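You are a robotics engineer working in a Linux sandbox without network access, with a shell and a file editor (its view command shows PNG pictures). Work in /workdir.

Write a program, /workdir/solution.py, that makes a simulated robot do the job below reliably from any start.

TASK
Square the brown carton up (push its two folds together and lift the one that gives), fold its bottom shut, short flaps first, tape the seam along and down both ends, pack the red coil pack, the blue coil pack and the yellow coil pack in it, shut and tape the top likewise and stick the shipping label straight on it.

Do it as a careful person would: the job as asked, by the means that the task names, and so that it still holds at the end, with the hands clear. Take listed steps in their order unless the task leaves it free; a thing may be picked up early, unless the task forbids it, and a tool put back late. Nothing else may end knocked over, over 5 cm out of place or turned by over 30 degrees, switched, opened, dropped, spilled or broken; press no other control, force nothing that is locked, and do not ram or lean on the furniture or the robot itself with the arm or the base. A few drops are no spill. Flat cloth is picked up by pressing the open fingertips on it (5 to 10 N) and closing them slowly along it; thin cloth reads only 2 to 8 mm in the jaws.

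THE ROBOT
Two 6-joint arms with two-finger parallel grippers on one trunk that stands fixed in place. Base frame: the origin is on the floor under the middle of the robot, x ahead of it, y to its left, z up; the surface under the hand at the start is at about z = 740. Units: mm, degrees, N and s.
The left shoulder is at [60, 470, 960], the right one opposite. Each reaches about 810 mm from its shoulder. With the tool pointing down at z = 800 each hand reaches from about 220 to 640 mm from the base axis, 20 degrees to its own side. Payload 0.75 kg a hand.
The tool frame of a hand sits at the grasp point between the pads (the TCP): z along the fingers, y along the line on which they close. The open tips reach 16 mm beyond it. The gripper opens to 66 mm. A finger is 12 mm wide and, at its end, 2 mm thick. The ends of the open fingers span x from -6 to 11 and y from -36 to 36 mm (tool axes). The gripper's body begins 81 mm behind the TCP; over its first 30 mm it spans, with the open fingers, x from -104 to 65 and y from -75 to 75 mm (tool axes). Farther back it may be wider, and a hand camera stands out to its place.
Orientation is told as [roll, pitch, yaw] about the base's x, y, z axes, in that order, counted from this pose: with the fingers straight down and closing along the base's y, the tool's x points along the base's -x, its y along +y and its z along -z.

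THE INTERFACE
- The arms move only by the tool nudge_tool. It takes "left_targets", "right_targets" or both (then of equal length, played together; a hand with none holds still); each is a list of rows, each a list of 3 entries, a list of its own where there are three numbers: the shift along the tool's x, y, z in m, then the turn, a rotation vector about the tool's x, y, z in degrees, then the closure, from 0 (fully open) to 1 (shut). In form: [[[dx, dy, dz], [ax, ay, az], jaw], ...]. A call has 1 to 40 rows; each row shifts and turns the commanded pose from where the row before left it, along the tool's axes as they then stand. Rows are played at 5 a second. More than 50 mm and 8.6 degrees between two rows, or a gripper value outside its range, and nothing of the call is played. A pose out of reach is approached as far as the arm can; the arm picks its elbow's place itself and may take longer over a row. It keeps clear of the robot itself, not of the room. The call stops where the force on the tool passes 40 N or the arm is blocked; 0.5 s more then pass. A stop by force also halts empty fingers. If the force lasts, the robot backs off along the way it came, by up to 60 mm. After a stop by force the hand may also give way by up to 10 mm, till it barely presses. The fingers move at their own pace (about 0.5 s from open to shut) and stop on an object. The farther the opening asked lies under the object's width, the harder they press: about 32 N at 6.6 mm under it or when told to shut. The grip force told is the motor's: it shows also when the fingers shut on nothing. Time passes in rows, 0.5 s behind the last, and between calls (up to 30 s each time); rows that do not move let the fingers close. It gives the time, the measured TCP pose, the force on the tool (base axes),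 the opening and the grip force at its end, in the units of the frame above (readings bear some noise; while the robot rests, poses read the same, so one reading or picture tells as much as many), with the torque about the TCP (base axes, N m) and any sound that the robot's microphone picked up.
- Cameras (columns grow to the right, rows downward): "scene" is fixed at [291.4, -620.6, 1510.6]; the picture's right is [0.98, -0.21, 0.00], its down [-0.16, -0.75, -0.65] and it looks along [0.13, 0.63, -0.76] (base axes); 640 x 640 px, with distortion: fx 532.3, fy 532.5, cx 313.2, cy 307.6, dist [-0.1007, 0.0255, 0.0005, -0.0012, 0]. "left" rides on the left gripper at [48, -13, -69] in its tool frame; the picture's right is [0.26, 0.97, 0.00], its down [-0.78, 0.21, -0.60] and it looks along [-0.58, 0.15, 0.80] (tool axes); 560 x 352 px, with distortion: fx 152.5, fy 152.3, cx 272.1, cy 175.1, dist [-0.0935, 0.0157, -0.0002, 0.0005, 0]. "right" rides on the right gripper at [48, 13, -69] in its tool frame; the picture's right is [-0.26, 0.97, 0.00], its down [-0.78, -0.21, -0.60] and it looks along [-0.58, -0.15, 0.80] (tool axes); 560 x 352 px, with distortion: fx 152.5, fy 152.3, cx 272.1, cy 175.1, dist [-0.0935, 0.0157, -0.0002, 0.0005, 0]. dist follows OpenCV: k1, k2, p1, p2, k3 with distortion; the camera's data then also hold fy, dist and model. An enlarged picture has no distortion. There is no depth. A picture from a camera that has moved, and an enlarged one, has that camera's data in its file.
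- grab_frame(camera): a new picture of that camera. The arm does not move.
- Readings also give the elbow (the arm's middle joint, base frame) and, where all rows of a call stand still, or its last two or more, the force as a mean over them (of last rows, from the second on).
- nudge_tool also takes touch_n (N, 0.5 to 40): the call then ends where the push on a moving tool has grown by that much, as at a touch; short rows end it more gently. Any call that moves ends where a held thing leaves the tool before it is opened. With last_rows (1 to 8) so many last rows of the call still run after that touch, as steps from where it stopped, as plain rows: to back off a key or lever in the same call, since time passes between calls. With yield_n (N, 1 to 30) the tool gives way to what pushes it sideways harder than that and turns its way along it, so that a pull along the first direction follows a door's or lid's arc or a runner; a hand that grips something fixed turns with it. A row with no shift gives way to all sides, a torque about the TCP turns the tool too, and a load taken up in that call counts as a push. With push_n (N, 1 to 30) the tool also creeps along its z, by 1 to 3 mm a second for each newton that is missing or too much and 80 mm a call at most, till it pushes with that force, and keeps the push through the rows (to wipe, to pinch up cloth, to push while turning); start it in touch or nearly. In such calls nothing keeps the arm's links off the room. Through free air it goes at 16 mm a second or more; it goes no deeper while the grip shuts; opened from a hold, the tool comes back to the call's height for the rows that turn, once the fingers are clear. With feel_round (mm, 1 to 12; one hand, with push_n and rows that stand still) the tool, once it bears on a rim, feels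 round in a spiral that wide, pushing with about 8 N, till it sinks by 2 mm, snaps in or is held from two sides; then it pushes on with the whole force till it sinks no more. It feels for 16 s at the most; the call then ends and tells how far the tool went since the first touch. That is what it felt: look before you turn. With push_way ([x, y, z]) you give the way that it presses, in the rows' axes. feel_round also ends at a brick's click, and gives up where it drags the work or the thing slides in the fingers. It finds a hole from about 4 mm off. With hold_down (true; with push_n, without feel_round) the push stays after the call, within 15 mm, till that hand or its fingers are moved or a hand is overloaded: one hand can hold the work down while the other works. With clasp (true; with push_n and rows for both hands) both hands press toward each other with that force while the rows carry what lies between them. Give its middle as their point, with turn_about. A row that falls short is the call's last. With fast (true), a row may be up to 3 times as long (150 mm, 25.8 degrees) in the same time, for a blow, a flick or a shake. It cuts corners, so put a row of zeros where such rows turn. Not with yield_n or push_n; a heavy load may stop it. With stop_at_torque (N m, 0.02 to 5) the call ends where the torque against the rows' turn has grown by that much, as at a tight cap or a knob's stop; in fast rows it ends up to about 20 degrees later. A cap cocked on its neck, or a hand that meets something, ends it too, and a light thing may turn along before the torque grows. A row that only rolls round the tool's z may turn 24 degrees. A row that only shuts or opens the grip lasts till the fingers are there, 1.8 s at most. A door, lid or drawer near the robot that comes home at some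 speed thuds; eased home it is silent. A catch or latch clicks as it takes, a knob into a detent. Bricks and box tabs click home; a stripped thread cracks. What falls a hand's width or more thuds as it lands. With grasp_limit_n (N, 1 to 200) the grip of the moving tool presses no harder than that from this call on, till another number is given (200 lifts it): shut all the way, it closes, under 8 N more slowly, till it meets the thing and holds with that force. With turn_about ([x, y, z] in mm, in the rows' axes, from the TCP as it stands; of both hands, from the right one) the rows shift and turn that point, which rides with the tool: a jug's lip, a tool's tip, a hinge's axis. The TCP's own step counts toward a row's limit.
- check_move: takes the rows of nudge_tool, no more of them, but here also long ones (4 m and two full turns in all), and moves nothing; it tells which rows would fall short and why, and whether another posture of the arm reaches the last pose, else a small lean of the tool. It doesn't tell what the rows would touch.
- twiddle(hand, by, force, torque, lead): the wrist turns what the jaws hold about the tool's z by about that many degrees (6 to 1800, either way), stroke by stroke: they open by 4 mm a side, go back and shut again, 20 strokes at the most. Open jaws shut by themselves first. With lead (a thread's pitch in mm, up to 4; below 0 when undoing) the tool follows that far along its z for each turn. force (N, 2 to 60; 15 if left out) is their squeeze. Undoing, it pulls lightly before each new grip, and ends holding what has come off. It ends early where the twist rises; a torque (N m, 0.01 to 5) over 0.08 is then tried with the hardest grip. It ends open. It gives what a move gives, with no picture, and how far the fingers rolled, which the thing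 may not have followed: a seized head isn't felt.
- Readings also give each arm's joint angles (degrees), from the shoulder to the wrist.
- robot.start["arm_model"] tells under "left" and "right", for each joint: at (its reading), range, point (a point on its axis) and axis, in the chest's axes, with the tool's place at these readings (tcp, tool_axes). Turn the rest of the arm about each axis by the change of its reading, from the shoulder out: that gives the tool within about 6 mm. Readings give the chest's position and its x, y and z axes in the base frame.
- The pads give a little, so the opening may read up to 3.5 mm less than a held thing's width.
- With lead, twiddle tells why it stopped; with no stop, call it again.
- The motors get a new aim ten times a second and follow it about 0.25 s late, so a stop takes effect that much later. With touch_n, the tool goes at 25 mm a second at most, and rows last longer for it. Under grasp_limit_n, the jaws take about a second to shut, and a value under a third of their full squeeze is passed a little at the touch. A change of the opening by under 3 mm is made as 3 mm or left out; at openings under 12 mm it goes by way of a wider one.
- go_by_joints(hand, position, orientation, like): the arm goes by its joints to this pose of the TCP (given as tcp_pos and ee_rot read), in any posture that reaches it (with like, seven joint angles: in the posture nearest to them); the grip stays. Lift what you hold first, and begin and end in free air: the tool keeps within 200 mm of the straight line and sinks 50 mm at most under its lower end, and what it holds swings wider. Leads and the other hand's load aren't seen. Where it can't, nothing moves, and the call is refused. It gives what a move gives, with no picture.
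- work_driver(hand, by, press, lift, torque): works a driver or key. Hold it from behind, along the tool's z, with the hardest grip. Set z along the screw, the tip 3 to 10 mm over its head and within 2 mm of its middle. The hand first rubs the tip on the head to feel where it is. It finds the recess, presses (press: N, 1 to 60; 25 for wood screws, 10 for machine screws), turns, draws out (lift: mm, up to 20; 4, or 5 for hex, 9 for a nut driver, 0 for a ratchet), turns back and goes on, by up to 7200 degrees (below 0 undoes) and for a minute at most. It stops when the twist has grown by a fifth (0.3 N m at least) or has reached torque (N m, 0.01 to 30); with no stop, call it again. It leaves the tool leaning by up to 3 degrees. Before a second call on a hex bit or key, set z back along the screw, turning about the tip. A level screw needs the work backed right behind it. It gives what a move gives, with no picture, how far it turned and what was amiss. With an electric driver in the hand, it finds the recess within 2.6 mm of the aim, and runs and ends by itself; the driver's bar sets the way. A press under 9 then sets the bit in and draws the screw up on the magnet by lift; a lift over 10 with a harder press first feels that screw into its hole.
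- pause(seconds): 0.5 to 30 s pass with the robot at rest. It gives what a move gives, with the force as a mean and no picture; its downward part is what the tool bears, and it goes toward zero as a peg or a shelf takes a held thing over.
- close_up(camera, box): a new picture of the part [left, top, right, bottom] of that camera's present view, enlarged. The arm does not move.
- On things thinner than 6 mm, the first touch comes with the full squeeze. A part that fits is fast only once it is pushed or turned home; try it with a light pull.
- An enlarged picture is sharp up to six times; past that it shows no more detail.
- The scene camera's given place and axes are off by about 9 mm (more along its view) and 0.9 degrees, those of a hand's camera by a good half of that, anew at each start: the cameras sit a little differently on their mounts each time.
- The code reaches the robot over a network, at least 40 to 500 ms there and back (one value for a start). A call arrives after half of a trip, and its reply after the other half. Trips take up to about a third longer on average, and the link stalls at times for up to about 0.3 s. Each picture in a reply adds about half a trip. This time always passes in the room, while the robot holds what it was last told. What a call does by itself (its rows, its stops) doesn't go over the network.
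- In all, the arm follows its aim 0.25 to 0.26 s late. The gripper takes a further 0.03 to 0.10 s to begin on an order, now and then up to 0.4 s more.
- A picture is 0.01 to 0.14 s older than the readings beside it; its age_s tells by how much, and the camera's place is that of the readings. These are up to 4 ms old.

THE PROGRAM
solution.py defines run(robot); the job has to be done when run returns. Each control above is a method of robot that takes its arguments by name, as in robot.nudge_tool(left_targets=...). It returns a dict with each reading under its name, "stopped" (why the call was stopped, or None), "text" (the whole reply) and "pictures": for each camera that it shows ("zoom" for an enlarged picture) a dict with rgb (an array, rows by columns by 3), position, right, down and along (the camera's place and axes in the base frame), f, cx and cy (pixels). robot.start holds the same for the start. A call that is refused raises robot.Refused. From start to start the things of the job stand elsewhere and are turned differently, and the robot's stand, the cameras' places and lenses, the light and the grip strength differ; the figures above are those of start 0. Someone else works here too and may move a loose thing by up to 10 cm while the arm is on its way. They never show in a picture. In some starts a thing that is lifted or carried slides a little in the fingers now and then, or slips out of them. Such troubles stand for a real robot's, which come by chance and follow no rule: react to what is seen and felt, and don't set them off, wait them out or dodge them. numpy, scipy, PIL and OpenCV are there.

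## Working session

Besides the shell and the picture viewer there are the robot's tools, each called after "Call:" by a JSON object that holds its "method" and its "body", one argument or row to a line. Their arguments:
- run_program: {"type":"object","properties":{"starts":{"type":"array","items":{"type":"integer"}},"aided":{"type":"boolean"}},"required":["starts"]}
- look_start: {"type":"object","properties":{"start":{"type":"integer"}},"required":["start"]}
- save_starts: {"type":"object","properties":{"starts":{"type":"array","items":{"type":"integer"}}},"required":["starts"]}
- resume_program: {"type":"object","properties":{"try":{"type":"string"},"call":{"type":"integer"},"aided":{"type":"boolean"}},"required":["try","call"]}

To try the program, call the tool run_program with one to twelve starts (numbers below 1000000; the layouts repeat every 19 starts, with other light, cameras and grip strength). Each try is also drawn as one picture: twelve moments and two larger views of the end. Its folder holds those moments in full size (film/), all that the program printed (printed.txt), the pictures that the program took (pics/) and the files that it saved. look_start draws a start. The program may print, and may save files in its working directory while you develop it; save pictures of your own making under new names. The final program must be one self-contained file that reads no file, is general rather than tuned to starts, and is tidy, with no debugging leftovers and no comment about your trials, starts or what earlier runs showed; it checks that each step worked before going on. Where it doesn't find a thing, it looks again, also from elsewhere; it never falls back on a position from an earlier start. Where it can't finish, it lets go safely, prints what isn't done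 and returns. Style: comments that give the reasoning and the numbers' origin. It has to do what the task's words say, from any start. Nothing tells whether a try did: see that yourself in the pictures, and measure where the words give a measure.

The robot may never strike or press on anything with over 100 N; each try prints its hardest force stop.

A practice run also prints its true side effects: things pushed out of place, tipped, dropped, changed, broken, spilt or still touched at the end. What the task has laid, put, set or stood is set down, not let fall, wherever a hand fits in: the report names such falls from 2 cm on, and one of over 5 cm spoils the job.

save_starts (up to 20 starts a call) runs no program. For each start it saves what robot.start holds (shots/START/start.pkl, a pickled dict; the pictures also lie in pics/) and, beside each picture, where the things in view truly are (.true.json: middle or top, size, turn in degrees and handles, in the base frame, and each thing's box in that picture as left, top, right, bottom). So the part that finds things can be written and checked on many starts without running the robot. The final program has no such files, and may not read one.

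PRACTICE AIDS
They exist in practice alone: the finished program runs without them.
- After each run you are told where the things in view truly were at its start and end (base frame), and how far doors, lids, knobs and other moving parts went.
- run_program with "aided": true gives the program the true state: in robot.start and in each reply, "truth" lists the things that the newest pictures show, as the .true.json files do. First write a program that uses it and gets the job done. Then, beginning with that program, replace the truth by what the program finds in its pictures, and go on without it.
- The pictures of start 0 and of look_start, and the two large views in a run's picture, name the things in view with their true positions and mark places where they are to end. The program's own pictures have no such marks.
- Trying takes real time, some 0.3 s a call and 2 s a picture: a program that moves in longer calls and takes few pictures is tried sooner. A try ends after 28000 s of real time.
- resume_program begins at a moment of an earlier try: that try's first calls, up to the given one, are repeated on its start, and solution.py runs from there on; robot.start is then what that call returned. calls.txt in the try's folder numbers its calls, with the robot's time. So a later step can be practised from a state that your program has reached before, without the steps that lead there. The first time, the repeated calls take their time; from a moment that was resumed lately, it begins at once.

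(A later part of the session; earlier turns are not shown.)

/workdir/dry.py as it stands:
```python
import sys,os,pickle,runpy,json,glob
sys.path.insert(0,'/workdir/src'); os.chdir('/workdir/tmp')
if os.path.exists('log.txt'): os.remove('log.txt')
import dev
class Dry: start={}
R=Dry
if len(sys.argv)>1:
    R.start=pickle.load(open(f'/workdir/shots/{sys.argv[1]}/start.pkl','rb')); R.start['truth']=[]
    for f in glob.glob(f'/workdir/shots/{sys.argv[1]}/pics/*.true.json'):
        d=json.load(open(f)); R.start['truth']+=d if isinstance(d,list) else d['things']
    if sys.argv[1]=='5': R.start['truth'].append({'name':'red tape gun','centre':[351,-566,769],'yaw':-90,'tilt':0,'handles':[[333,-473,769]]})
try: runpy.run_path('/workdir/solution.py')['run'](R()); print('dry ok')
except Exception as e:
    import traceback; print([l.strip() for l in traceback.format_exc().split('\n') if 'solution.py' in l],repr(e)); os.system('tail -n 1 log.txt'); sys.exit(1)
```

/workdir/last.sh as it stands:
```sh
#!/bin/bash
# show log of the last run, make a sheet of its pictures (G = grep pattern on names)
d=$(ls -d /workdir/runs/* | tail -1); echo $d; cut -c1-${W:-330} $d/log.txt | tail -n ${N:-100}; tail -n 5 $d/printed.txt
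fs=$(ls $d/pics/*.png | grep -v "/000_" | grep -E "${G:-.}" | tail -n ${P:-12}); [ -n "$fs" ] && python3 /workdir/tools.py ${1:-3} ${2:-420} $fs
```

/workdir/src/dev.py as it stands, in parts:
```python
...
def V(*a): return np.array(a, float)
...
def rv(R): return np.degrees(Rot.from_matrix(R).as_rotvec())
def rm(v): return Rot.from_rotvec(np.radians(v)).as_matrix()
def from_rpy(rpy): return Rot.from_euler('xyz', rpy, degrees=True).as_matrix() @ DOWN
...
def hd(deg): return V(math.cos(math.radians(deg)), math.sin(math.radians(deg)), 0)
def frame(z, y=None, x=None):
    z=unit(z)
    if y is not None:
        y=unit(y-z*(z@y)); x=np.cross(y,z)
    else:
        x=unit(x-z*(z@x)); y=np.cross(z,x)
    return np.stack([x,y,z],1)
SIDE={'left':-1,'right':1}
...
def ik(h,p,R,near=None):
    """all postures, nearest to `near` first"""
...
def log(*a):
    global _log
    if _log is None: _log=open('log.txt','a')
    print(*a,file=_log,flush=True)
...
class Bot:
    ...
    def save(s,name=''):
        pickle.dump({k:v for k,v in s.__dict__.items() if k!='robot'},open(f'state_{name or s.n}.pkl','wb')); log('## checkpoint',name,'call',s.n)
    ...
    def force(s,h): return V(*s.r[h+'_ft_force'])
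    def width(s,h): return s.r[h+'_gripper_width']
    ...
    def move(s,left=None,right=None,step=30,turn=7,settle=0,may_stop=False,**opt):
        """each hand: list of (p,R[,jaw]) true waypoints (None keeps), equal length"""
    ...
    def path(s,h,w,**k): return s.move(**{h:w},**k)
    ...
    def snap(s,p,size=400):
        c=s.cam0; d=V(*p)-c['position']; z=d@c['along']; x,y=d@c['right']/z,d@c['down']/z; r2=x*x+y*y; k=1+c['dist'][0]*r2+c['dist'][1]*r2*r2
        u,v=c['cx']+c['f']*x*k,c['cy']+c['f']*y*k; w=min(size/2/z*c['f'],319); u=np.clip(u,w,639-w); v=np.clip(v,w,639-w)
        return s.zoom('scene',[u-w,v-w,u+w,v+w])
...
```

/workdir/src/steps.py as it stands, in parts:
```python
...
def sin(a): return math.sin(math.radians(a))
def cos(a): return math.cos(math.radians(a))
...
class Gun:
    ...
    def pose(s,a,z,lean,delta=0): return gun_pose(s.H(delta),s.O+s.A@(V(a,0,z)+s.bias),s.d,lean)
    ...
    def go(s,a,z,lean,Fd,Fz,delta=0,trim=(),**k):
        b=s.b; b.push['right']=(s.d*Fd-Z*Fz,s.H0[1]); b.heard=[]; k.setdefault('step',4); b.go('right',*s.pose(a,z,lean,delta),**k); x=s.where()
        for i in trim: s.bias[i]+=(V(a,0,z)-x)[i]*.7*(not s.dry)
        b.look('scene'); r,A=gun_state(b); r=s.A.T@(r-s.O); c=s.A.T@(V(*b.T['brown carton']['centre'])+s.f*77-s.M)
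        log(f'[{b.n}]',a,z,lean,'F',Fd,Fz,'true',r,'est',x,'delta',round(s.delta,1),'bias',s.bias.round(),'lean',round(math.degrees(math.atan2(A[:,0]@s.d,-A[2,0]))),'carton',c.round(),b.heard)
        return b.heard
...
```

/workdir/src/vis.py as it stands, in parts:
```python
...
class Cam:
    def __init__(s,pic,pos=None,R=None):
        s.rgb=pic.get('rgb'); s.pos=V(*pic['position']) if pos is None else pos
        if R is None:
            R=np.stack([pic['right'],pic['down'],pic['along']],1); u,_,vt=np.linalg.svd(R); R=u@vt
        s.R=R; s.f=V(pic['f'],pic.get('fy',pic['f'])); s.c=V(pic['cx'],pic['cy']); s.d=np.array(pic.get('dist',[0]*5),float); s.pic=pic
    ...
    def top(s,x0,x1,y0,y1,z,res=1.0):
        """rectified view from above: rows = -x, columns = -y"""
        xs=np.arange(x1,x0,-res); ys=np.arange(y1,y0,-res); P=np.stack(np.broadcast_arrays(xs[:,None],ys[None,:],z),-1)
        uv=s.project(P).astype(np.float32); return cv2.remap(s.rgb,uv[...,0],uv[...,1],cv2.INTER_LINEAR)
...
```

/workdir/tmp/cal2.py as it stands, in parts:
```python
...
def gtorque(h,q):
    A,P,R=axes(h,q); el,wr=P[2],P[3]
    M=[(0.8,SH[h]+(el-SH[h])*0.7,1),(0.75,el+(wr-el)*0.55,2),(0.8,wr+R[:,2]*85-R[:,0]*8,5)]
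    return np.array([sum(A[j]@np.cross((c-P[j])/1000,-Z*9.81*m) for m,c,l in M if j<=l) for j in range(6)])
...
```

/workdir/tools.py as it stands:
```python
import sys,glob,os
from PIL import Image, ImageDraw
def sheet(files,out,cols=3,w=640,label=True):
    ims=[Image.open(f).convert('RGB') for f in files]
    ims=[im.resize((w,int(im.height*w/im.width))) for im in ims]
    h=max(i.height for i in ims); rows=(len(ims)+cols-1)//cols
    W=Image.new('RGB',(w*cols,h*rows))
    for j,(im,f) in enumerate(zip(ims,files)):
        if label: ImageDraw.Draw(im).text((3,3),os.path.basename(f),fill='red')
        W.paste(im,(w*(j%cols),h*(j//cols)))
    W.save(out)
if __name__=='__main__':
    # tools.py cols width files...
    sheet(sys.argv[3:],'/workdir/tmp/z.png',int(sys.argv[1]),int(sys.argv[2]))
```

Call:
{"method": "run_program", "body": {
  "starts": [5],
  "aided": true
}}

```text
start 5: the program ran to its end; ended at 23 s after 20 calls; force stops 0; side effects: order label is still touched; picture: runs/064_start5/film.png
truly, at the start (base frame, mm): brown carton middle [412.0, -144.0, 742.0], turned -83.0 degrees; red coil pack middle [423.0, 302.0, 766.0], turned -88.0 degrees; brown carton inside top [368.0, -150.0, 819.0], turned -83.0 degrees; blue coil pack middle [425.0, 214.0, 766.0], turned -90.0 degrees; yellow coil pack middle [426.0, 126.0, 766.0], turned -87.0 degrees; shipping label middle [619.0, -307.0, 815.0], turned -84.0 degrees; grey pack tray middle [425.0, 214.0, 747.0], turned -89.0 degrees; brown carton front bottom flap middle [324.0, -156.0, 742.0], turned to 0.0 degrees (shut 90.0, open 0.0); brown carton left bottom flap middle [324.0, -121.0, 749.0], turned to 0.0 degrees (shut 90.0, open 0.0); brown carton left wall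 middle [408.0, -110.0, 749.0], turned to 2.0 degrees (shut 90.0, open 0.0); brown carton back bottom flap middle [344.0, -305.0, 751.0], turned to 0.2 degrees (shut 90.0, open 0.0); brown carton back wall middle [432.0, -293.0, 751.0], turned to 178.0 degrees (shut 90.0, open 0.0); blue work shirt middle [625.0, 288.0, 784.0], its own corners (two of the hem, then the upper outer ends) [[533.0, 280.0, 743.0], [636.0, 306.0, 742.0], [545.0, 164.0, 752.0], [558.0, 347.0, 741.0]], the middle of its top edge [734.0, 257.0, 745.0], 12% lying open; brown carton right wall middle [436.0, -328.0, 744.0], turned to 2.0 degrees (shut 90.0, open 0.0); brown carton left top flap middle [492.0, -99.0, 749.0], turned to 0.0 degrees (shut 90.0, open 0.0); brown carton front top flap middle [501.0, -133.0, 742.0], turned to 0.0 degrees (shut 90.0, open 0.0)
truly, at the end (base frame, mm): brown carton middle [412.0, -144.0, 742.0], turned -83.0 degrees; red coil pack middle [423.0, 302.0, 766.0], turned -88.0 degrees; brown carton inside top [368.0, -150.0, 819.0], turned -83.0 degrees; blue coil pack middle [425.0, 214.0, 766.0], turned -90.0 degrees; yellow coil pack middle [426.0, 126.0, 766.0], turned -87.0 degrees; shipping label middle [559.0, -313.0, 908.0], turned -84.0 degrees; brown carton back top flap middle [520.0, -282.0, 751.0], turned to 0.0 degrees (shut 90.0, open 0.0); brown carton right top flap middle [520.0, -317.0, 744.0], turned to -0.0 degrees (shut 90.0, open 0.0); brown carton back wall middle [432.0, -293.0, 751.0], turned to 178.0 degrees (shut 90.0, open 0.0); brown carton right wall middle [436.0, -328.0, 744.0], turned to 2.0 degrees (shut 90.0, open 0.0); label feeder middle [645.0, -305.0, 777.0], turned -84.0 degrees; grey pack tray middle [425.0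, 214.0, 747.0], turned -89.0 degrees; brown carton back bottom flap middle [344.0, -305.0, 751.0], turned to 0.2 degrees (shut 90.0, open 0.0); brown carton front top flap middle [501.0, -133.0, 742.0], turned to 0.0 degrees (shut 90.0, open 0.0); brown carton left top flap middle [492.0, -99.0, 749.0], turned to 0.0 degrees (shut 90.0, open 0.0); brown carton left wall middle [408.0, -110.0, 749.0], turned to 2.0 degrees (shut 90.0, open 0.0)
truly, parts that move: brown carton front bottom flap turns from 90 (shut) to 0 (open) degrees: 0 at the start, 0 to 0 on the way, 0 at the end; brown carton left bottom flap turns from 90 (shut) to 0 (open) degrees: 0 at the start, 0 to 0 on the way, 0 at the end; brown carton left wall turns from 90 (shut) to 0 (open) degrees: 2 at the start, 2 to 2 on the way, 2 at the end; brown carton back bottom flap turns from 90 (shut) to 0 (open) degrees: 0.2 at the start, 0.2 to 0.2 on the way, 0.2 at the end; brown carton back wall turns from 90 (shut) to 0 (open) degrees: 178 at the start, 178 to 178 on the way, 178 at the end; brown carton right wall turns from 90 (shut) to 0 (open) degrees: 2 at the start, 2 to 2 on the way, 2 at the end; brown carton left top flap turns from 90 (shut) to 0 (open) degrees: 0 at the start, 0 to 0 on the way, 0 at the end; brown carton front top flap turns from 90 (shut) to 0 (open) degrees: 0 at the start, 0 to 0 on the way, 0 at the end
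```

```bash
cd /workdir && W=260 P=9 ./last.sh 3 440
```

```text
/workdir/runs/064_start5
[7]  r [ 557.8 -317.5  807.7] err [ -5.3  -2.1 -12.1] [-0.4  1.6 -0.2] F [-10.  -3.   5.] w 29.9 q [ 23.  35. 120.  24. -40.  79.]
11 pinch {'centre': [619.0, -307.0, 815.0], 'size': [76.0, 114.0, 0.0], 'yaw': -84.0, 'tilt': 0, 'foot_top_z': [815.0, 816.0]} in tool [ 4.1 21.2 52.4] w 4.7 F [-7. -0. 12.] []
## checkpoint pinch call 11
13 15 {'centre': [612.0, -311.0, 823.0], 'size': [76.0, 114.0, 0.0], 'yaw': -85.0, 'tilt': 0, 'foot_top_z': [815.0, 832.0]} in tool [ 3.6 17.  53.2] w 0.0 F [ 8.  2. -5.] []
15 40 {'centre': [600.0, -310.0, 833.0], 'size': [76.0, 114.0, 0.0], 'yaw': -85.0, 'tilt': 17, 'foot_top_z': [815.0, 850.0]} in tool [ 3.3 10.  55.9] w 0.0 F [  9.   3. -10.] []
17 75 {'centre': [576.0, -312.0, 851.0], 'size': [76.0, 114.0, 0.0], 'yaw': -85.0, 'tilt': 40, 'foot_top_z': [817.0, 885.0]} in tool [ 3.8 -9.7 55.3] w 0.0 F [10.  4. -8.] []
19 130 {'centre': [559.0, -313.0, 908.0], 'size': [76.0, 114.0, 0.0], 'yaw': -84.0, 'tilt': 40, 'foot_top_z': [875.0, 942.0]} in tool [ 3.4 -9.6 56.3] w 0.0 F [10.  5. -7.] []
## checkpoint held call 20
```

View /workdir/tmp/z.png

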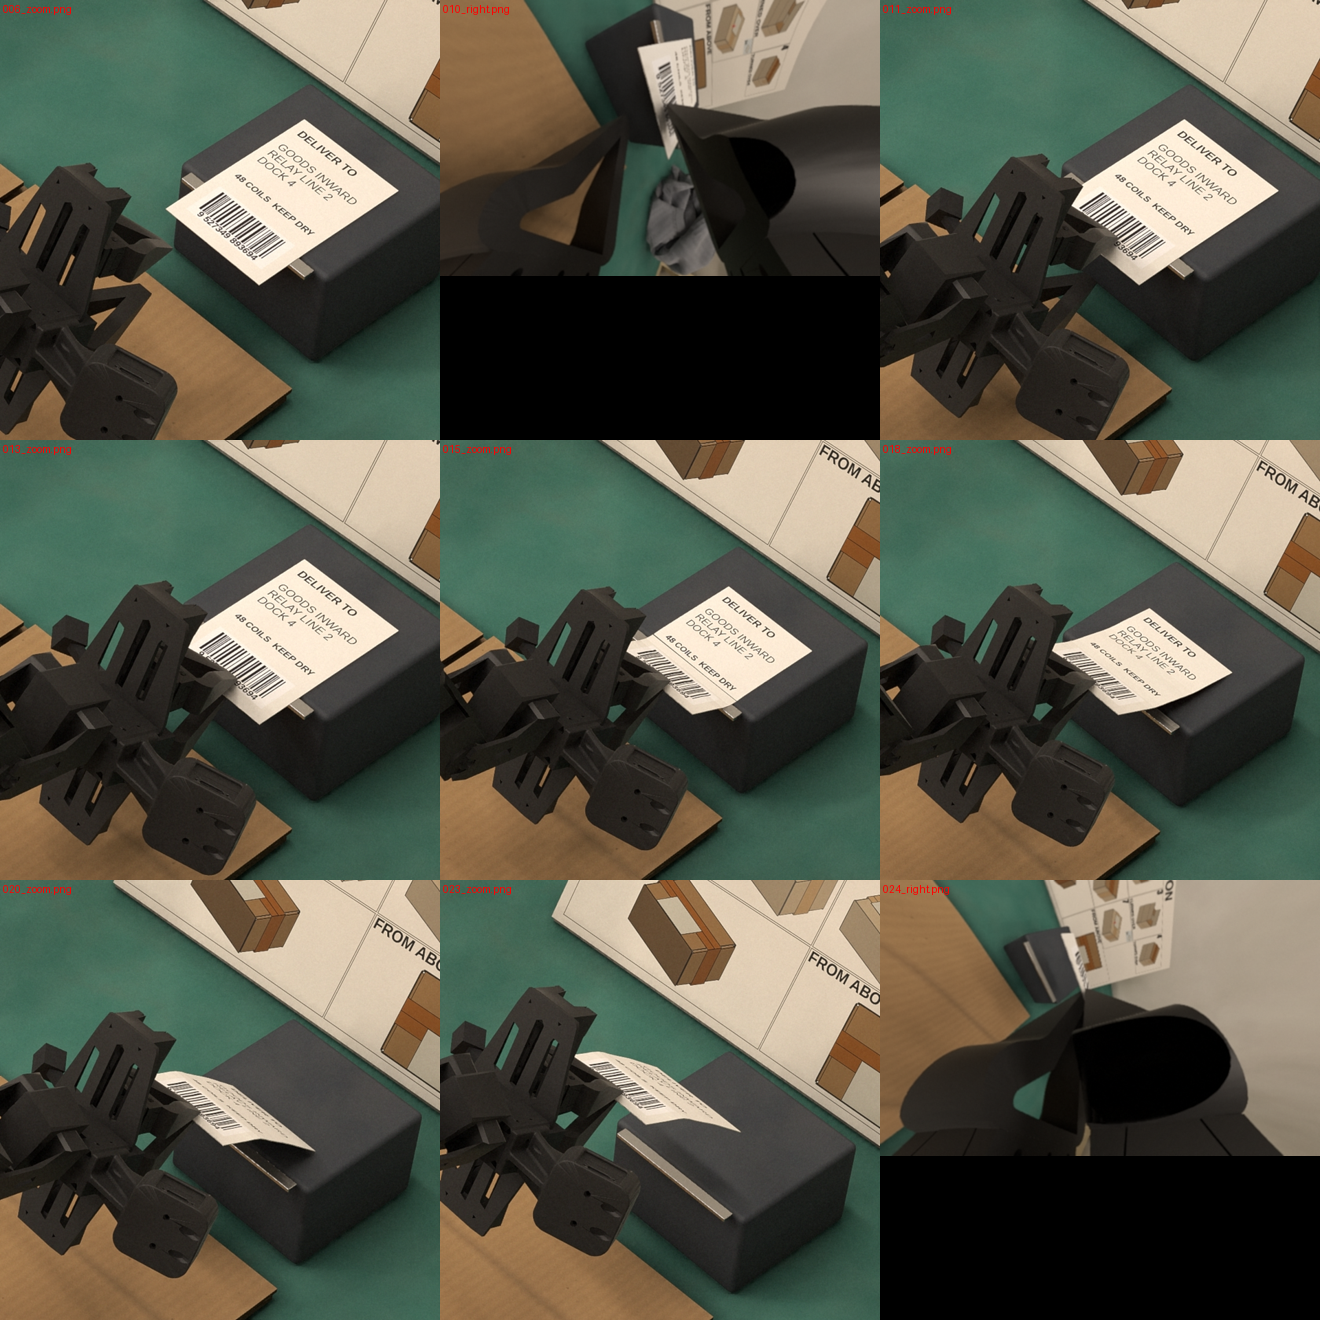

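```bash
cd /workdir && cat > solution.py <<'E'
import sys; sys.path.insert(0,'/workdir/src')
from steps import *
def lab(b,tag):
    t=b.T['shipping label']; p,R=b.pose('right'); log(b.n,tag,t['centre'],t['yaw'],t['tilt'],t['foot_top_z'],'in tool',R.T@(V(*t['centre'])-p),'tip',p+R@V(2.5,0,16),'w',b.width('right'),'F',b.force('right').round(),b.heard)
def run(robot):
    b=Bot(robot,'/workdir/runs/064_start5/state_held.pkl'); C=V(450,-110,753); a=hd(7); s=np.cross(Z,a)
    def H(along,up,w,pitch=40):
        R=frame(a*cos(pitch)-Z*sin(pitch),x=s); return C+a*along+Z*up-R[:,2]*16-R[:,0]*2.5,R,1-w/66
    b.move(left=(V(330,200,1000),None))
    b.go('right',*H(-3,130,0)); b.go('right',*H(-3,100,0),step=10,settle=1); b.snap(C+Z*40,260); lab(b,'above')
    for up in (75,55,30,4):
        b.go('right',*H(57-math.sqrt(98**2-up**2),up,0),step=4,settle=1); b.snap(C+Z*20,220); lab(b,up)
    b.save('laid')
    b.go('right',*H(-41,6,8),settle=3); b.snap(C,220); lab(b,'open')
    for al in (-52,-66,-90):
        b.go('right',*H(al,7,8),step=3,settle=1); b.snap(C,220); lab(b,al)
    b.save('left')
E
python3 dry.py
```

```text
dry ok
```

Call:
{"method": "resume_program", "body": {
  "try": "064_start5",
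  "call": 20,
  "aided": true
}}

```text
start 5: the program ran to its end; ended at 46 s after 20 calls; force stops 0; side effects: order carton left bottom is still touched; picture: runs/065_start5/film.png
truly, at the start (base frame, mm): brown carton middle [412.0, -144.0, 742.0], turned -83.0 degrees; red coil pack middle [423.0, 302.0, 766.0], turned -88.0 degrees; brown carton inside top [368.0, -150.0, 819.0], turned -83.0 degrees; blue coil pack middle [425.0, 214.0, 766.0], turned -90.0 degrees; yellow coil pack middle [426.0, 126.0, 766.0], turned -87.0 degrees; shipping label middle [619.0, -307.0, 815.0], turned -84.0 degrees; grey pack tray middle [425.0, 214.0, 747.0], turned -89.0 degrees; brown carton front bottom flap middle [324.0, -156.0, 742.0], turned to 0.0 degrees (shut 90.0, open 0.0); brown carton left bottom flap middle [324.0, -121.0, 749.0], turned to 0.0 degrees (shut 90.0, open 0.0); brown carton left wall middle [408.0, -110.0, 749.0], turned to 2.0 degrees (shut 90.0, open 0.0); brown carton back bottom flap middle [344.0, -305.0, 751.0], turned to 0.2 degrees (shut 90.0, open 0.0); brown carton back wall middle [432.0, -293.0, 751.0], turned to 178.0 degrees (shut 90.0, open 0.0); blue work shirt middle [625.0, 288.0, 784.0], its own corners (two of the hem, then the upper outer ends) [[533.0, 280.0, 743.0], [636.0, 306.0, 742.0], [545.0, 164.0, 752.0], [558.0, 347.0, 741.0]], the middle of its top edge [734.0, 257.0, 745.0], 12% lying open; brown carton right wall middle [436.0, -328.0, 744.0], turned to 2.0 degrees (shut 90.0, open 0.0); brown carton left top flap middle [492.0, -99.0, 749.0], turned to 0.0 degrees (shut 90.0, open 0.0); brown carton front top flap middle [501.0, -133.0, 742.0], turned to 0.0 degrees (shut 90.0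, open 0.0)
truly, at the end (base frame, mm): brown carton middle [404.0, -142.0, 742.0], turned -80.0 degrees; red coil pack middle [423.0, 302.0, 766.0], turned -88.0 degrees; brown carton inside top [360.0, -150.0, 818.0], turned -80.0 degrees; blue coil pack middle [425.0, 214.0, 766.0], turned -90.0 degrees; yellow coil pack middle [426.0, 126.0, 766.0], turned -87.0 degrees; shipping label middle [438.0, -110.0, 751.0], turned -81.0 degrees; brown carton left bottom flap middle [314.0, -122.0, 748.0], turned to 0.0 degrees (shut 90.0, open 0.0); brown carton front bottom flap middle [316.0, -158.0, 742.0], turned to 0.0 degrees (shut 90.0, open 0.0); brown carton left wall middle [398.0, -107.0, 748.0], turned to 2.0 degrees (shut 90.0, open 0.0); brown carton left top flap middle [481.0, -93.0, 748.0], turned to 0.1 degrees (shut 90.0, open 0.0); brown carton front top flap middle [491.0, -126.0, 742.0], turned to 0.1 degrees (shut 90.0, open 0.0); brown carton back bottom flap middle [343.0, -305.0, 751.0], turned to 0.5 degrees (shut 90.0, open 0.0); brown carton back wall middle [430.0, -290.0, 751.0], turned to 178.0 degrees (shut 90.0, open 0.0); brown carton right wall middle [436.0, -324.0, 744.0], turned to 2.0 degrees (shut 90.0, open 0.0); brown carton back top flap middle [518.0, -274.0, 751.0], turned to 0.0 degrees (shut 90.0, open 0.0); brown carton right top flap middle [520.0, -309.0, 744.0], turned to -0.0 degrees (shut 90.0, open 0.0)
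truly, parts that move: brown carton front bottom flap turns from 90 (shut) to 0 (open) degrees: 0 at the start, 0 to 0 on the way, 0 at the end; brown carton left bottom flap turns from 90 (shut) to 0 (open) degrees: 0 at the start, 0 to 0 on the way, 0 at the end; brown carton left wall turns from 90 (shut) to 0 (open) degrees: 2 at the start, 2 to 2 on the way, 2 at the end; brown carton back bottom flap turns from 90 (shut) to 0 (open) degrees: 0.2 at the start, 0.2 to 0.5 on the way, 0.5 at the end; brown carton back wall turns from 90 (shut) to 0 (open) degrees: 178 at the start, 178 to 178 on the way, 178 at the end; brown carton right wall turns from 90 (shut) to 0 (open) degrees: 2 at the start, 2 to 2 on the way, 2 at the end; brown carton left top flap turns from 90 (shut) to 0 (open) degrees: 0 at the start, 0 to 0.1 on the way, 0.1 at the end; brown carton front top flap turns from 90 (shut) to 0 (open) degrees: 0 at the start, 0 to 0.1 on the way, 0.1 at the end
```

```bash
cd /workdir && W=260 P=9 ./last.sh 3 400
```

```text
/workdir/runs/065_start5
resumed /workdir/runs/064_start5/state_held.pkl 20
24 above [468.0, -111.0, 806.0] -83.0 52 [762.0, 850.0] in tool [ 2.6 -9.  56.8] tip [ 443.3 -113.5  839.6] w 0.0 F [1. 2. 4.] []
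26 75 [472.0, -112.0, 788.0] -83.0 42 [750.0, 826.0] in tool [ 2.7  0.5 57.5] tip [ 440.5 -115.5  814.8] w 0.0 F [2. 3. 5.] []
28 55 [458.0, -113.0, 778.0] -83.0 28 [750.0, 806.0] in tool [ 2.5 11.1 55.4] tip [ 421.2 -117.1  795.4] w 0.0 F [3. 2. 3.] []
30 30 [450.0, -114.0, 766.0] -83.0 7 [749.0, 783.0] in tool [ 2.5 22.  50.4] tip [ 409.9 -118.9  771.8] w 0.0 F [2. 0. 3.] []
32 4 [448.0, -113.0, 757.0] -84.0 2 [749.0, 766.0] in tool [ 2.2 26.9 47.7] tip [ 406.7 -117.9  756.5] w 3.1 F [-8. -7. 18.] []
## checkpoint laid call 32
34 open [447.0, -113.0, 755.0] -84.0 2 [749.0, 761.0] in tool [ 2.6 28.4 46.8] tip [ 405.5 -118.3  753.2] w 7.5 F [0. 0. 1.] []
36 -52 [446.0, -113.0, 752.0] -84.0 2 [749.0, 756.0] in tool [ 3.8 31.8 55.1] tip [ 396.2 -120.4  753.3] w 7.8 F [ 6.  8. -7.] []
38 -66 [445.0, -113.0, 751.0] -83.0 2 [749.0, 752.0] in tool [ 4.3 38.6 64.7] tip [ 383.6 -122.3  753.3] w 7.8 F [ 6.  8. -6.] []
40 -90 [438.0, -110.0, 751.0] -81.0 2 [749.0, 752.0] in tool [ 8.9 50.3 77.9] tip [ 359.6 -125.5  752.9] w 7.8 F [ 5.  9. -7.] []
## checkpoint left call 40
```

View /workdir/tmp/z.png

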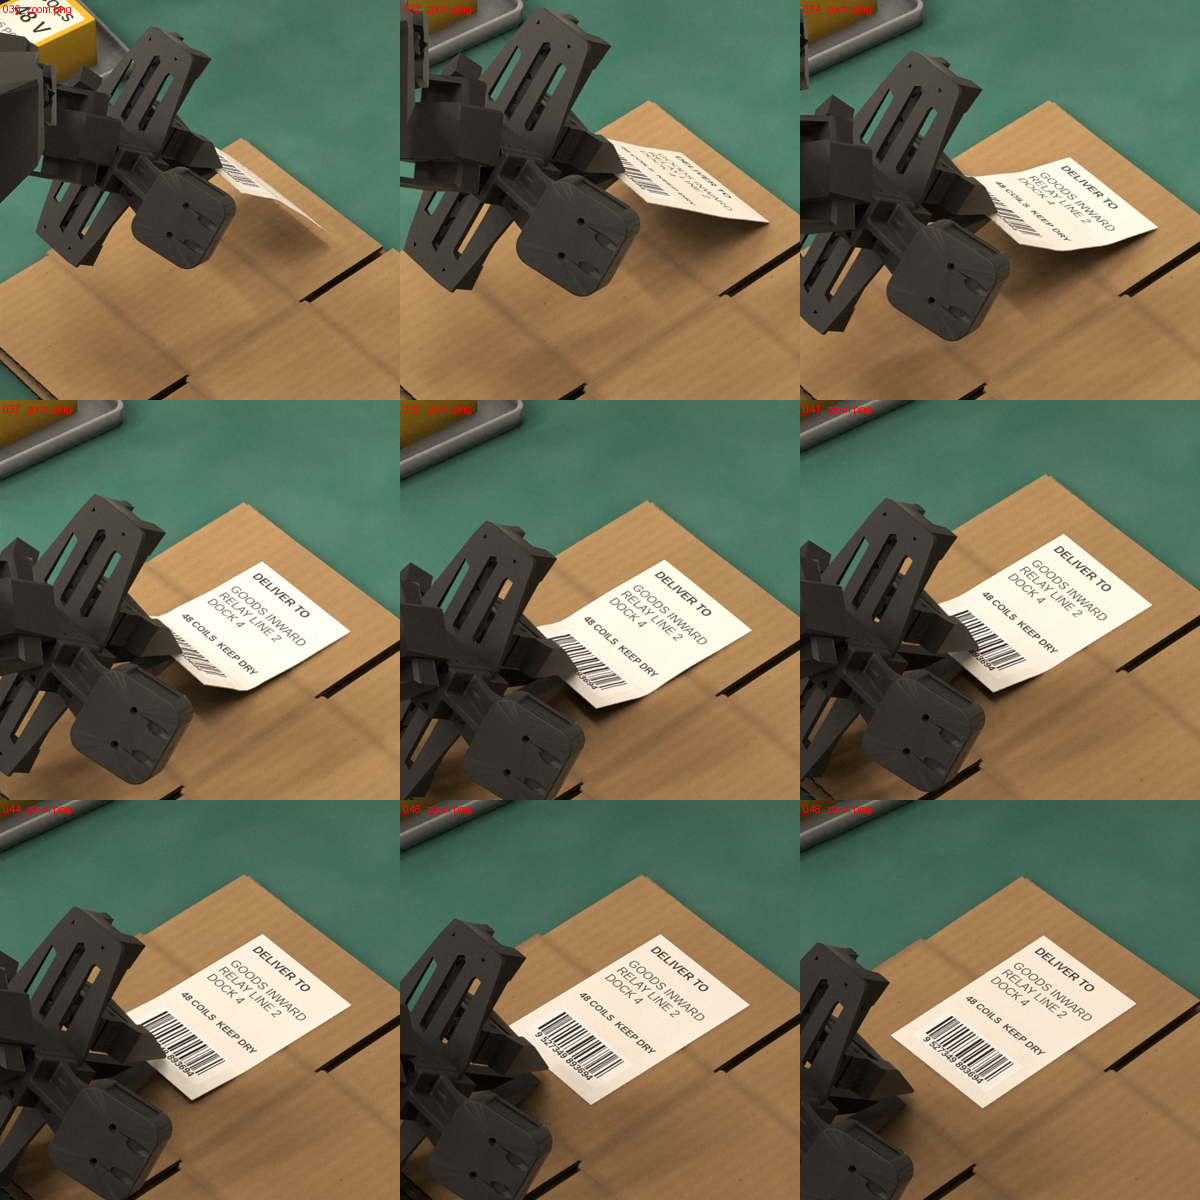

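```bash
cd /workdir
cat > tmp/t2.py <<'E'
import sys; sys.path.insert(0,'/workdir/src')
from vis import *
ims=[]
for s in range(17):
    S=pickle.load(open(f'/workdir/shots/{s}/start.pkl','rb')); c=Cam(S['pictures']['scene']); im=c.top(150,850,-700,480,760,3.6).copy()
    cv2.putText(im,str(s),(3,14),0,.5,(255,255,0)); ims.append(im)
    if s in(0,3,9,14): print(s,S['chest position'],S['chest axes'],S['pictures']['scene']['position'],S['left_tcp_pos'],S['right_tcp_pos'],S['arm_model']['left']['tcp'] if 'tcp' in S['arm_model']['left'] else '')
save(ims,4)
E
python3 tmp/t2.py
```

```text
0 [0.1, -0.1, 959.9] [[1.0, 0.0, 0.0], [0.0, 1.0, 0.0], [0.0, 0.0, 1.0]] [ 291.4 -620.6 1510.6] [324.7, 141.9, 1009.0] [333.1, -120.5, 1040.6] [324.8, 141.7, 49.1]
3 [-0.1, 0.1, 959.8] [[1.0, 0.0, 0.0], [0.0, 1.0, 0.0], [0.0, 0.0, 1.0]] [ 217.5 -981.4 1705.7] [322.8, 145.7, 1041.6] [313.3, -165.7, 1072.1] [322.8, 145.8, 81.4]
9 [0.1, 0.2, 959.9] [[1.0, 0.0, 0.0], [0.0, 1.0, 0.0], [0.0, 0.0, 1.0]] [ 324.7  622.8 1591.5] [314.5, 163.7, 1058.3] [339.2, -102.4, 1038.2] [314.4, 163.6, 98.5]
14 [-0.1, 0.0, 960.0] [[1.0, 0.0004, 0.0], [-0.0004, 1.0, 0.0], [0.0, 0.0, 1.0]] [ 389.5  668.3 1371.7] [341.1, 95.9, 1015.7] [359.2, -213.9, 1012.6] [341.0, 95.5, 55.6]
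```

View /workdir/tmp/z.png

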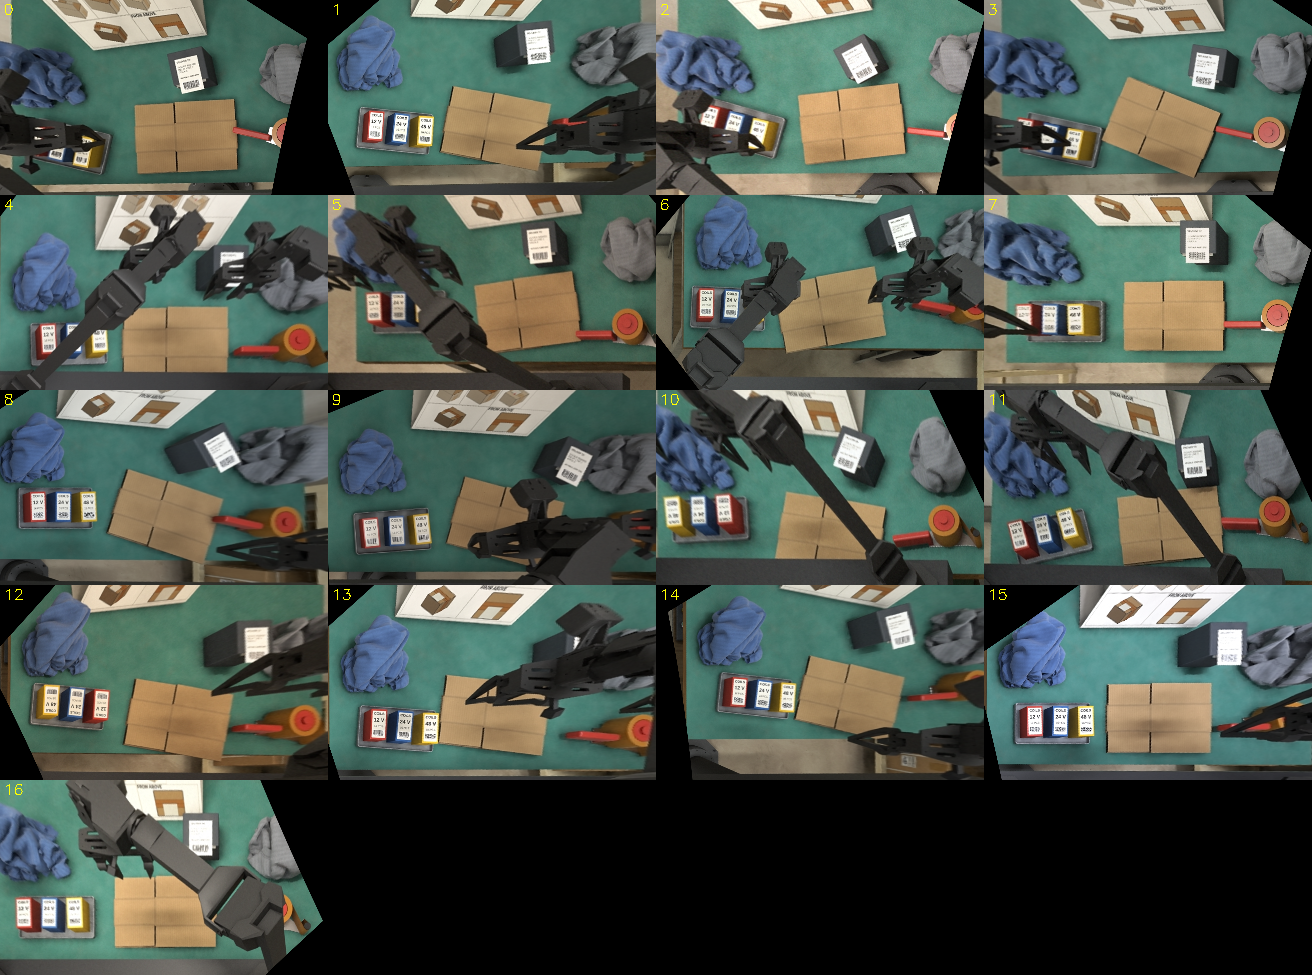

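Call:
{"method": "save_starts", "body": {
  "starts": [33,52,71,24,43,25,44,19,38,27]
}}

```text
shots/33: start.pkl, pics/000_scene.true.json, pics/000_right.true.json, pics/000_left.true.json
shots/52: start.pkl, pics/000_scene.true.json, pics/000_right.true.json, pics/000_left.true.json
shots/71: start.pkl, pics/000_scene.true.json, pics/000_right.true.json, pics/000_left.true.json
shots/24: start.pkl, pics/000_scene.true.json, pics/000_right.true.json, pics/000_left.true.json
shots/43: start.pkl, pics/000_scene.true.json, pics/000_right.true.json, pics/000_left.true.json
shots/25: start.pkl, pics/000_scene.true.json, pics/000_right.true.json, pics/000_left.true.json
shots/44: start.pkl, pics/000_scene.true.json, pics/000_right.true.json, pics/000_left.true.json
shots/19: start.pkl, pics/000_scene.true.json, pics/000_right.true.json, pics/000_left.true.json
shots/38: start.pkl, pics/000_scene.true.json, pics/000_right.true.json, pics/000_left.true.json
shots/27: start.pkl, pics/000_scene.true.json, pics/000_right.true.json, pics/000_left.true.json
```

```bash
cd /workdir
cat > tmp/t3.py <<'E'
import sys; sys.path.insert(0,'/workdir/src')
from vis import *
import glob
np.set_printoptions(precision=2)
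out={}
for s in sorted(int(d) for d in os.listdir('/workdir/shots')):
    S=pickle.load(open(f'/workdir/shots/{s}/start.pkl','rb')); T={}
    for f in glob.glob(f'/workdir/shots/{s}/pics/*.true.json'):
        d=json.load(open(f)); d=d if isinstance(d,list) else d['things']
        for t in d: T[t['name']]=t
    if s>18: print(s,s%19,T.get('brown carton',{}).get('centre'),T['grey pack tray']['centre'],V(*S['pictures']['scene']['position']).round())
    for cam,p in S['pictures'].items():
        im=p['rgb'].astype(float)+2; a=np.log(im[...,0]/im[...,1]); b=np.log(im[...,2]/im[...,1]); g=(a<-.3)&(b<0.05)&(im[...,1]>30)
        w=(a>.12)&(a<.6)&(b<-.25)&(b>-.8)&(im[...,1]>40)
        if g.sum()>500 and w.sum()>500: out.setdefault(cam,[]).append([np.median(a[g]),np.median(b[g]),np.median(im[...,1][g]),np.median(a[w]),np.median(b[w]),np.median(im[...,1][w])])
for c,v in out.items(): v=np.array(v); print(c,len(v),'min',v.min(0),'med',np.median(v,0),'max',v.max(0))
E
python3 tmp/t3.py; sed -n 1,60p tmp/cal1.py | cut -c1-220; cat runs/007_start5/solution.py | cut -c1-220
```

```text
19 0 [365.0, -100.0, 742.0] [339.0, 244.0, 747.0] [ 279. -679. 1439.]
24 5 [412.0, -144.0, 742.0] [425.0, 214.0, 747.0] [ 314. -747. 1478.]
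25 6 [421.0, -83.0, 742.0] [438.0, 215.0, 747.0] [ 184.  688. 1396.]
27 8 [436.0, -61.0, 742.0] [439.0, 278.0, 747.0] [ 348.  779. 1401.]
33 14 [472.0, -173.0, 742.0] [465.0, 122.0, 747.0] [ 435.  697. 1356.]
38 0 [365.0, -100.0, 742.0] [339.0, 244.0, 747.0] [ 339. -629. 1508.]
43 5 [412.0, -145.0, 742.0] [425.0, 214.0, 747.0] [ -27.  347. 1591.]
44 6 [421.0, -83.0, 742.0] [438.0, 215.0, 747.0] [ 126. -677. 1486.]
52 14 [472.0, -173.0, 742.0] [465.0, 122.0, 747.0] [ 398.  446. 1639.]
71 14 [472.0, -173.0, 742.0] [465.0, 122.0, 747.0] [ 558.  661. 1422.]
scene 29 min [-0.56 -0.21 91.    0.15 -0.42 85.  ] med [ -0.49  -0.12 120.     0.21  -0.35 126.  ] max [ -0.38  -0.02 203.     0.29  -0.27 171.  ]
right 29 min [ -0.6   -0.18  94.     0.13  -0.41 108.  ] med [ -0.49  -0.12 120.     0.2   -0.36 137.  ] max [ -0.4   -0.04 143.     0.27  -0.28 161.  ]
left 29 min [ -0.59  -0.21  83.     0.13  -0.41 103.  ] med [ -0.48  -0.11 117.     0.21  -0.35 138.  ] max [ -0.41  -0.04 166.     0.26  -0.28 199.  ]
import sys; sys.path.insert(0,'/workdir/src')
from vis import *
from scipy.ndimage import map_coordinates, gaussian_filter1d
from scipy.optimize import least_squares
def carton_frame(T):
    pv=lambda n: V(*T['brown carton '+n]['pivot'])
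    pts=[];loc=[]
    for n,l in (('left wall',(40,0)),('back wall',(260,0)),('right wall',(110,0)),('front bottom flap',(0,-51)),('front top flap',(0,51)),('back bottom flap',(150,-51)),('back top flap',(150,51)),('left bottom flap',(-35
        if 'brown carton '+n in T: pts.append(pv(n)[:2]); loc.append(l)
    pts=np.array(pts);loc=np.array(loc,float)
    def res(x): return (loc@np.array([hd(x[2])[:2],hd(x[2]+90)[:2]])+x[:2]-pts).ravel()
    x=least_squares(res,[400,-100,-90]).x; return V(x[0],x[1],740),hd(x[2]),hd(x[2]+90)
def model(T,g):
    O,e,f=carton_frame(T); P=lambda s,t,z: O+e*s+f*t+Z*z
    a,b,t1,t2=g[:4]; S=[]
    # (a,b,inside point, kind)
    for sg in (1,-1):
        S.append((P(50,sg*t1,13.5),P(250,sg*t1,11.5),-sg*f,'c'))
        S.append((P(-100,sg*t1,4),P(30,sg*t1,4),-sg*f,'c2'))
        S.append((P(260-b,sg*58,11),P(260-b,sg*118,11),-e,'c'))
        S.append((P(-110+a,sg*55,8.5),P(-110+a,sg*115,8.5),e,'c'))
    for n,sz,z,kind in (('shipping label',(76,114),815.3,'w'),):
        t=T[n]; u=hd(t['yaw']+g[6]); v=np.cross(Z,u); c=V(t['centre'][0]+g[4],t['centre'][1]+g[5],z+g[7])
        for d,o,l,w in ((u,v,sz[0]/2,sz[1]/2),(v,u,sz[1]/2,sz[0]/2)):
            for sg in (1,-1): S.append((c+sg*d*l-o*(w-5),c+sg*d*l+o*(w-5),-sg*d,kind))
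    for k,n in enumerate(('red','blue','yellow')):
        t=T[n+' coil pack']; gg=g[10+3*k:13+3*k]; u=hd(t['yaw']+gg[2]); v=np.cross(Z,u); c=V(t['centre'][0]+gg[0],t['centre'][1]+gg[1],788.2); sz=g[8:10]
        for d,o,l,w in ((u,v,sz[0]/2,sz[1]/2),(v,u,sz[1]/2,sz[0]/2)):
            for sg in (1,-1): S.append((c+sg*d*l-o*(w-5),c+sg*d*l+o*(w-5),-sg*d,'p'))
    return S
def samples(S,cam):
    out=[]
    for i,(a,b,n,k) in enumerate(S):
        if k=='c2' and (cam.pos-a)@n>-(cam.pos[2]-744)*0.0: continue
        if k=='p' and np.linalg.norm(cam.pos-a)>330: continue
        m=max(3,int(np.linalg.norm(b-a)/8))
        out+=[(i,t) for t in np.linspace(0,1,m)]
    return out
def geom(S,sm):
    i=np.array([s[0] for s in sm],int); t=np.array([s[1] for s in sm])[:,None]
    A=np.array([s[0] for s in S])[i]; B=np.array([s[1] for s in S])[i]; N=np.array([s[2] for s in S])[i]
    return A+(B-A)*t,(B-A)/np.linalg.norm(B-A,axis=1)[:,None],N,np.array([s[3] for s in S])[i]
def search(cam,S,rad):
    sm=samples(S,cam); P,D,N,K=geom(S,sm); uv=cam.project(P); t=cam.project(P+D)-uv; t/=np.linalg.norm(t,axis=1)[:,None]+1e-9
    n=np.stack([-t[:,1],t[:,0]],1); n*=np.sign(((cam.project(P+N)-uv)*n).sum(1))[:,None]
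    o=np.arange(-rad-3,rad+3.01,0.25); q=uv[:,None]+n[:,None]*o[None,:,None]
    im=cam.rgb.astype(float); pr=np.stack([map_coordinates(im[...,c],[q[...,1],q[...,0]],order=1,cval=np.nan) for c in range(3)],-1)
    keep=[];obs=[]
    for j in range(len(sm)):
        p=pr[j]
        if not np.isfinite(p).all(): continue
        ch=p[:,0] if K[j][0]=='c' else p.min(1)
        g=gaussian_filter1d(ch,2,order=1)*4; ins=np.roll(p,-10,0); out=np.roll(p,10,0)
        if K[j][0]=='c': ok=(ins[:,0]>ins[:,1]*1.08)&(ins[:,1]>ins[:,2]*1.1)&(ins[:,0]<ins[:,1]*1.5)&(out[:,1]>out[:,0]*1.15)&(out[:,1]>45)
        elif K[j]=='w': ok=(ins.min(1)>130)&(out.min(1)<120)&(out.max(1)>40)
        else: ok=(ins.min(1)>130)&(out.max(1)>1.6*out.min(1))
        sc=g*ok; sc[:12]=0; sc[-12:]=0; k=sc.argmax()
        if sc[k]<12 or g[k]<max(g[k-1],g[k+1]): continue
        d=0.5*(g[k-1]-g[k+1])/(g[k-1]-2*g[k]+g[k+1]-1e-9)
        keep.append(j); obs.append(uv[j]+n[j]*(o[k]+d*0.25))
import sys; sys.path.insert(0,'/workdir/src')
from dev import *
def run(robot):
    b=Bot(robot); rng=np.random.default_rng(1)
    data=[]
    park={'left':V(300,450,1080),'right':V(300,-450,1080)}
    b.move(left=(park['left'],DOWN),right=(park['right'],DOWN))
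    scene=b.look('scene'); b.look('left'); b.look('right')
    c=b.T['brown carton']; e=hd(c['yaw']); O=V(*c['centre'])+75*e
    for h in SIDE:
        s=SIDE[h]; n=0
        while n<45:
            p=V(rng.uniform(280,520),O[1]+rng.uniform(-200,200)-s*60,rng.uniform(880,1040))
            z=unit(O+V(*rng.normal(0,110,2),0)-p+V(0,0,rng.uniform(0,120)))
            R=frame(z,x=rot(Z,rng.uniform(-100,100))@(-X)-Z*0.3)
            q=b.q(h); ok=True; p0,R0=b.cmd[h]; a=rv(R0.T@R)
            for t in np.linspace(0,1,20):
                qs=ik(h,p0+(p-p0)*t,R0@rm(a*t),q)
                if not qs or margin(qs[0])<6 or np.abs(qs[0]-q).max()>20 or abs(qs[0][4])<15: ok=False;break
                q=qs[0]; w=fk(h,q,True)[3]
                if w[2]<960 or w[0]<200: ok=False;break
            if not ok: continue
            n+=1
            if b.go(h,p,R,settle=1): log('stopped'); 
            pic=b.look(h); data.append(dict(h=h,r=b.r,cmd=b.cmd[h],pic=pic))
        b.go(h,park[h],DOWN)
        for j in (0.25,0.5,0.75,1):
            b.go(h,jaw=j,settle=2); data.append(dict(h=h,r=b.r,cmd=b.cmd[h],pic=b.look(h),jaw=j))
    pickle.dump(dict(data=data,T=b.T,scene=scene),open('cal.pkl','wb'))
```

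```bash
cd /workdir && cat > tmp/t4.py <<'E'
import sys; sys.path.insert(0,'/workdir/src'); sys.path.insert(0,'/workdir/tmp')
from cal2 import gtorque
from dev import *
np.set_printoptions(precision=2)
for rn in ('runs/007_start5','runs/007_start15'):
  D=pickle.load(open(rn+'/cal.pkl','rb'))['data']
  for h in SIDE:
    rows=[];prev=None
    for d in D:
        if d['h']!=h or 'jaw' in d: continue
        r=d['r']; q=ik(h,V(*r[h+'_tcp_pos']),from_rpy(r[h+'_ee_rot']),np.delete(V(*r[h+'_joint angles']),2))[0]; p,R=d['cmd']; qc=ik(h,p,R,q)[0]
        if prev is not None:
            p0,R0=prev; a=rv(R0.T@R); qb=ik(h,p0+(p-p0)*.85,R0@rm(a*.85),qc)[0]; rows.append((q-qc,qc-qb,gtorque(h,q)))
        prev=(p,R)
    E,Dq,G=(np.array(a) for a in zip(*rows)); print(rn[-7:],h)
    for j in range(6):
        m=np.abs(Dq[:,j])>(1.5 if j==1 else .6); s=np.sign(Dq[m,j]); g=np.abs(G[m,j]); A=np.stack([np.ones(m.sum()),G[m,j],-s,-s*g],1)
        x=np.linalg.lstsq(A,E[m,j],rcond=None)[0]; print('  j',j,m.sum(),'const,grav,band,band*g',x,'g range',G[m,j].min().round(1),G[m,j].max().round(1),'res',np.std(A@x-E[m,j]).round(3))
E
python3 tmp/t4.py
```

```text
_start5 left
  j 0 31 const,grav,band,band*g [0.09 0.   0.14 0.  ] g range 0.0 0.0 res 0.109
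  j 1 27 const,grav,band,band*g [-0.83  0.18  1.32 -0.02] g range 5.9 10.0 res 0.281
  j 2 40 const,grav,band,band*g [ 1.14 -0.37  2.14 -0.47] g range 3.2 4.0 res 0.489
  j 3 40 const,grav,band,band*g [-0.59 -0.42  0.42 -0.23] g range -0.6 0.4 res 0.436
  j 4 38 const,grav,band,band*g [ 0.02  0.87  0.17 -0.08] g range -0.3 0.5 res 0.371
  j 5 40 const,grav,band,band*g [ 0.4  -3.21  0.28 -1.  ] g range -0.1 0.1 res 0.492
_start5 right
  j 0 38 const,grav,band,band*g [-0.19  0.    0.11  0.  ] g range 0.0 0.0 res 0.238
  j 1 41 const,grav,band,band*g [-0.25  0.14  0.19  0.14] g range 2.6 8.2 res 0.22
  j 2 40 const,grav,band,band*g [-0.49  0.16  0.38 -0.02] g range 2.5 3.8 res 0.238
  j 3 44 const,grav,band,band*g [ 0.31 -0.65  0.05  0.39] g range -0.5 0.5 res 0.479
  j 4 43 const,grav,band,band*g [ 0.2  -0.1   0.24 -0.02] g range -0.6 0.4 res 0.241
  j 5 40 const,grav,band,band*g [-0.13 -3.45 -0.02 10.46] g range -0.1 0.1 res 0.461
start15 left
  j 0 34 const,grav,band,band*g [0.05 0.   0.15 0.  ] g range 0.0 0.0 res 0.131
  j 1 25 const,grav,band,band*g [-1.28  0.25  0.94  0.03] g range 5.2 9.6 res 0.261
  j 2 40 const,grav,band,band*g [ 2.17 -0.58  0.83 -0.13] g range 2.9 3.9 res 0.551
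  j 3 41 const,grav,band,band*g [-0.02 -0.17  0.26 -0.1 ] g range -0.6 0.3 res 0.381
  j 4 42 const,grav,band,band*g [ 0.19  0.68  0.3  -0.28] g range -0.4 0.5 res 0.266
  j 5 40 const,grav,band,band*g [ 0.26 -0.38  0.49 -5.81] g range -0.1 0.1 res 0.42
start15 right
  j 0 37 const,grav,band,band*g [-0.19  0.    0.12  0.  ] g range 0.0 0.0 res 0.21
  j 1 31 const,grav,band,band*g [-0.81  0.25  0.64  0.1 ] g range 1.3 8.8 res 0.387
  j 2 41 const,grav,band,band*g [ 0.34 -0.13  1.3  -0.32] g range 1.9 3.9 res 0.476
  j 3 43 const,grav,band,band*g [ 0.48 -0.06  0.    0.58] g range -0.5 0.4 res 0.373
  j 4 41 const,grav,band,band*g [ 0.3  -0.56  0.05  0.6 ] g range -0.6 0.5 res 0.295
  j 5 43 const,grav,band,band*g [-0.31  1.14  0.16  0.79] g range -0.1 0.1 res 0.485
```

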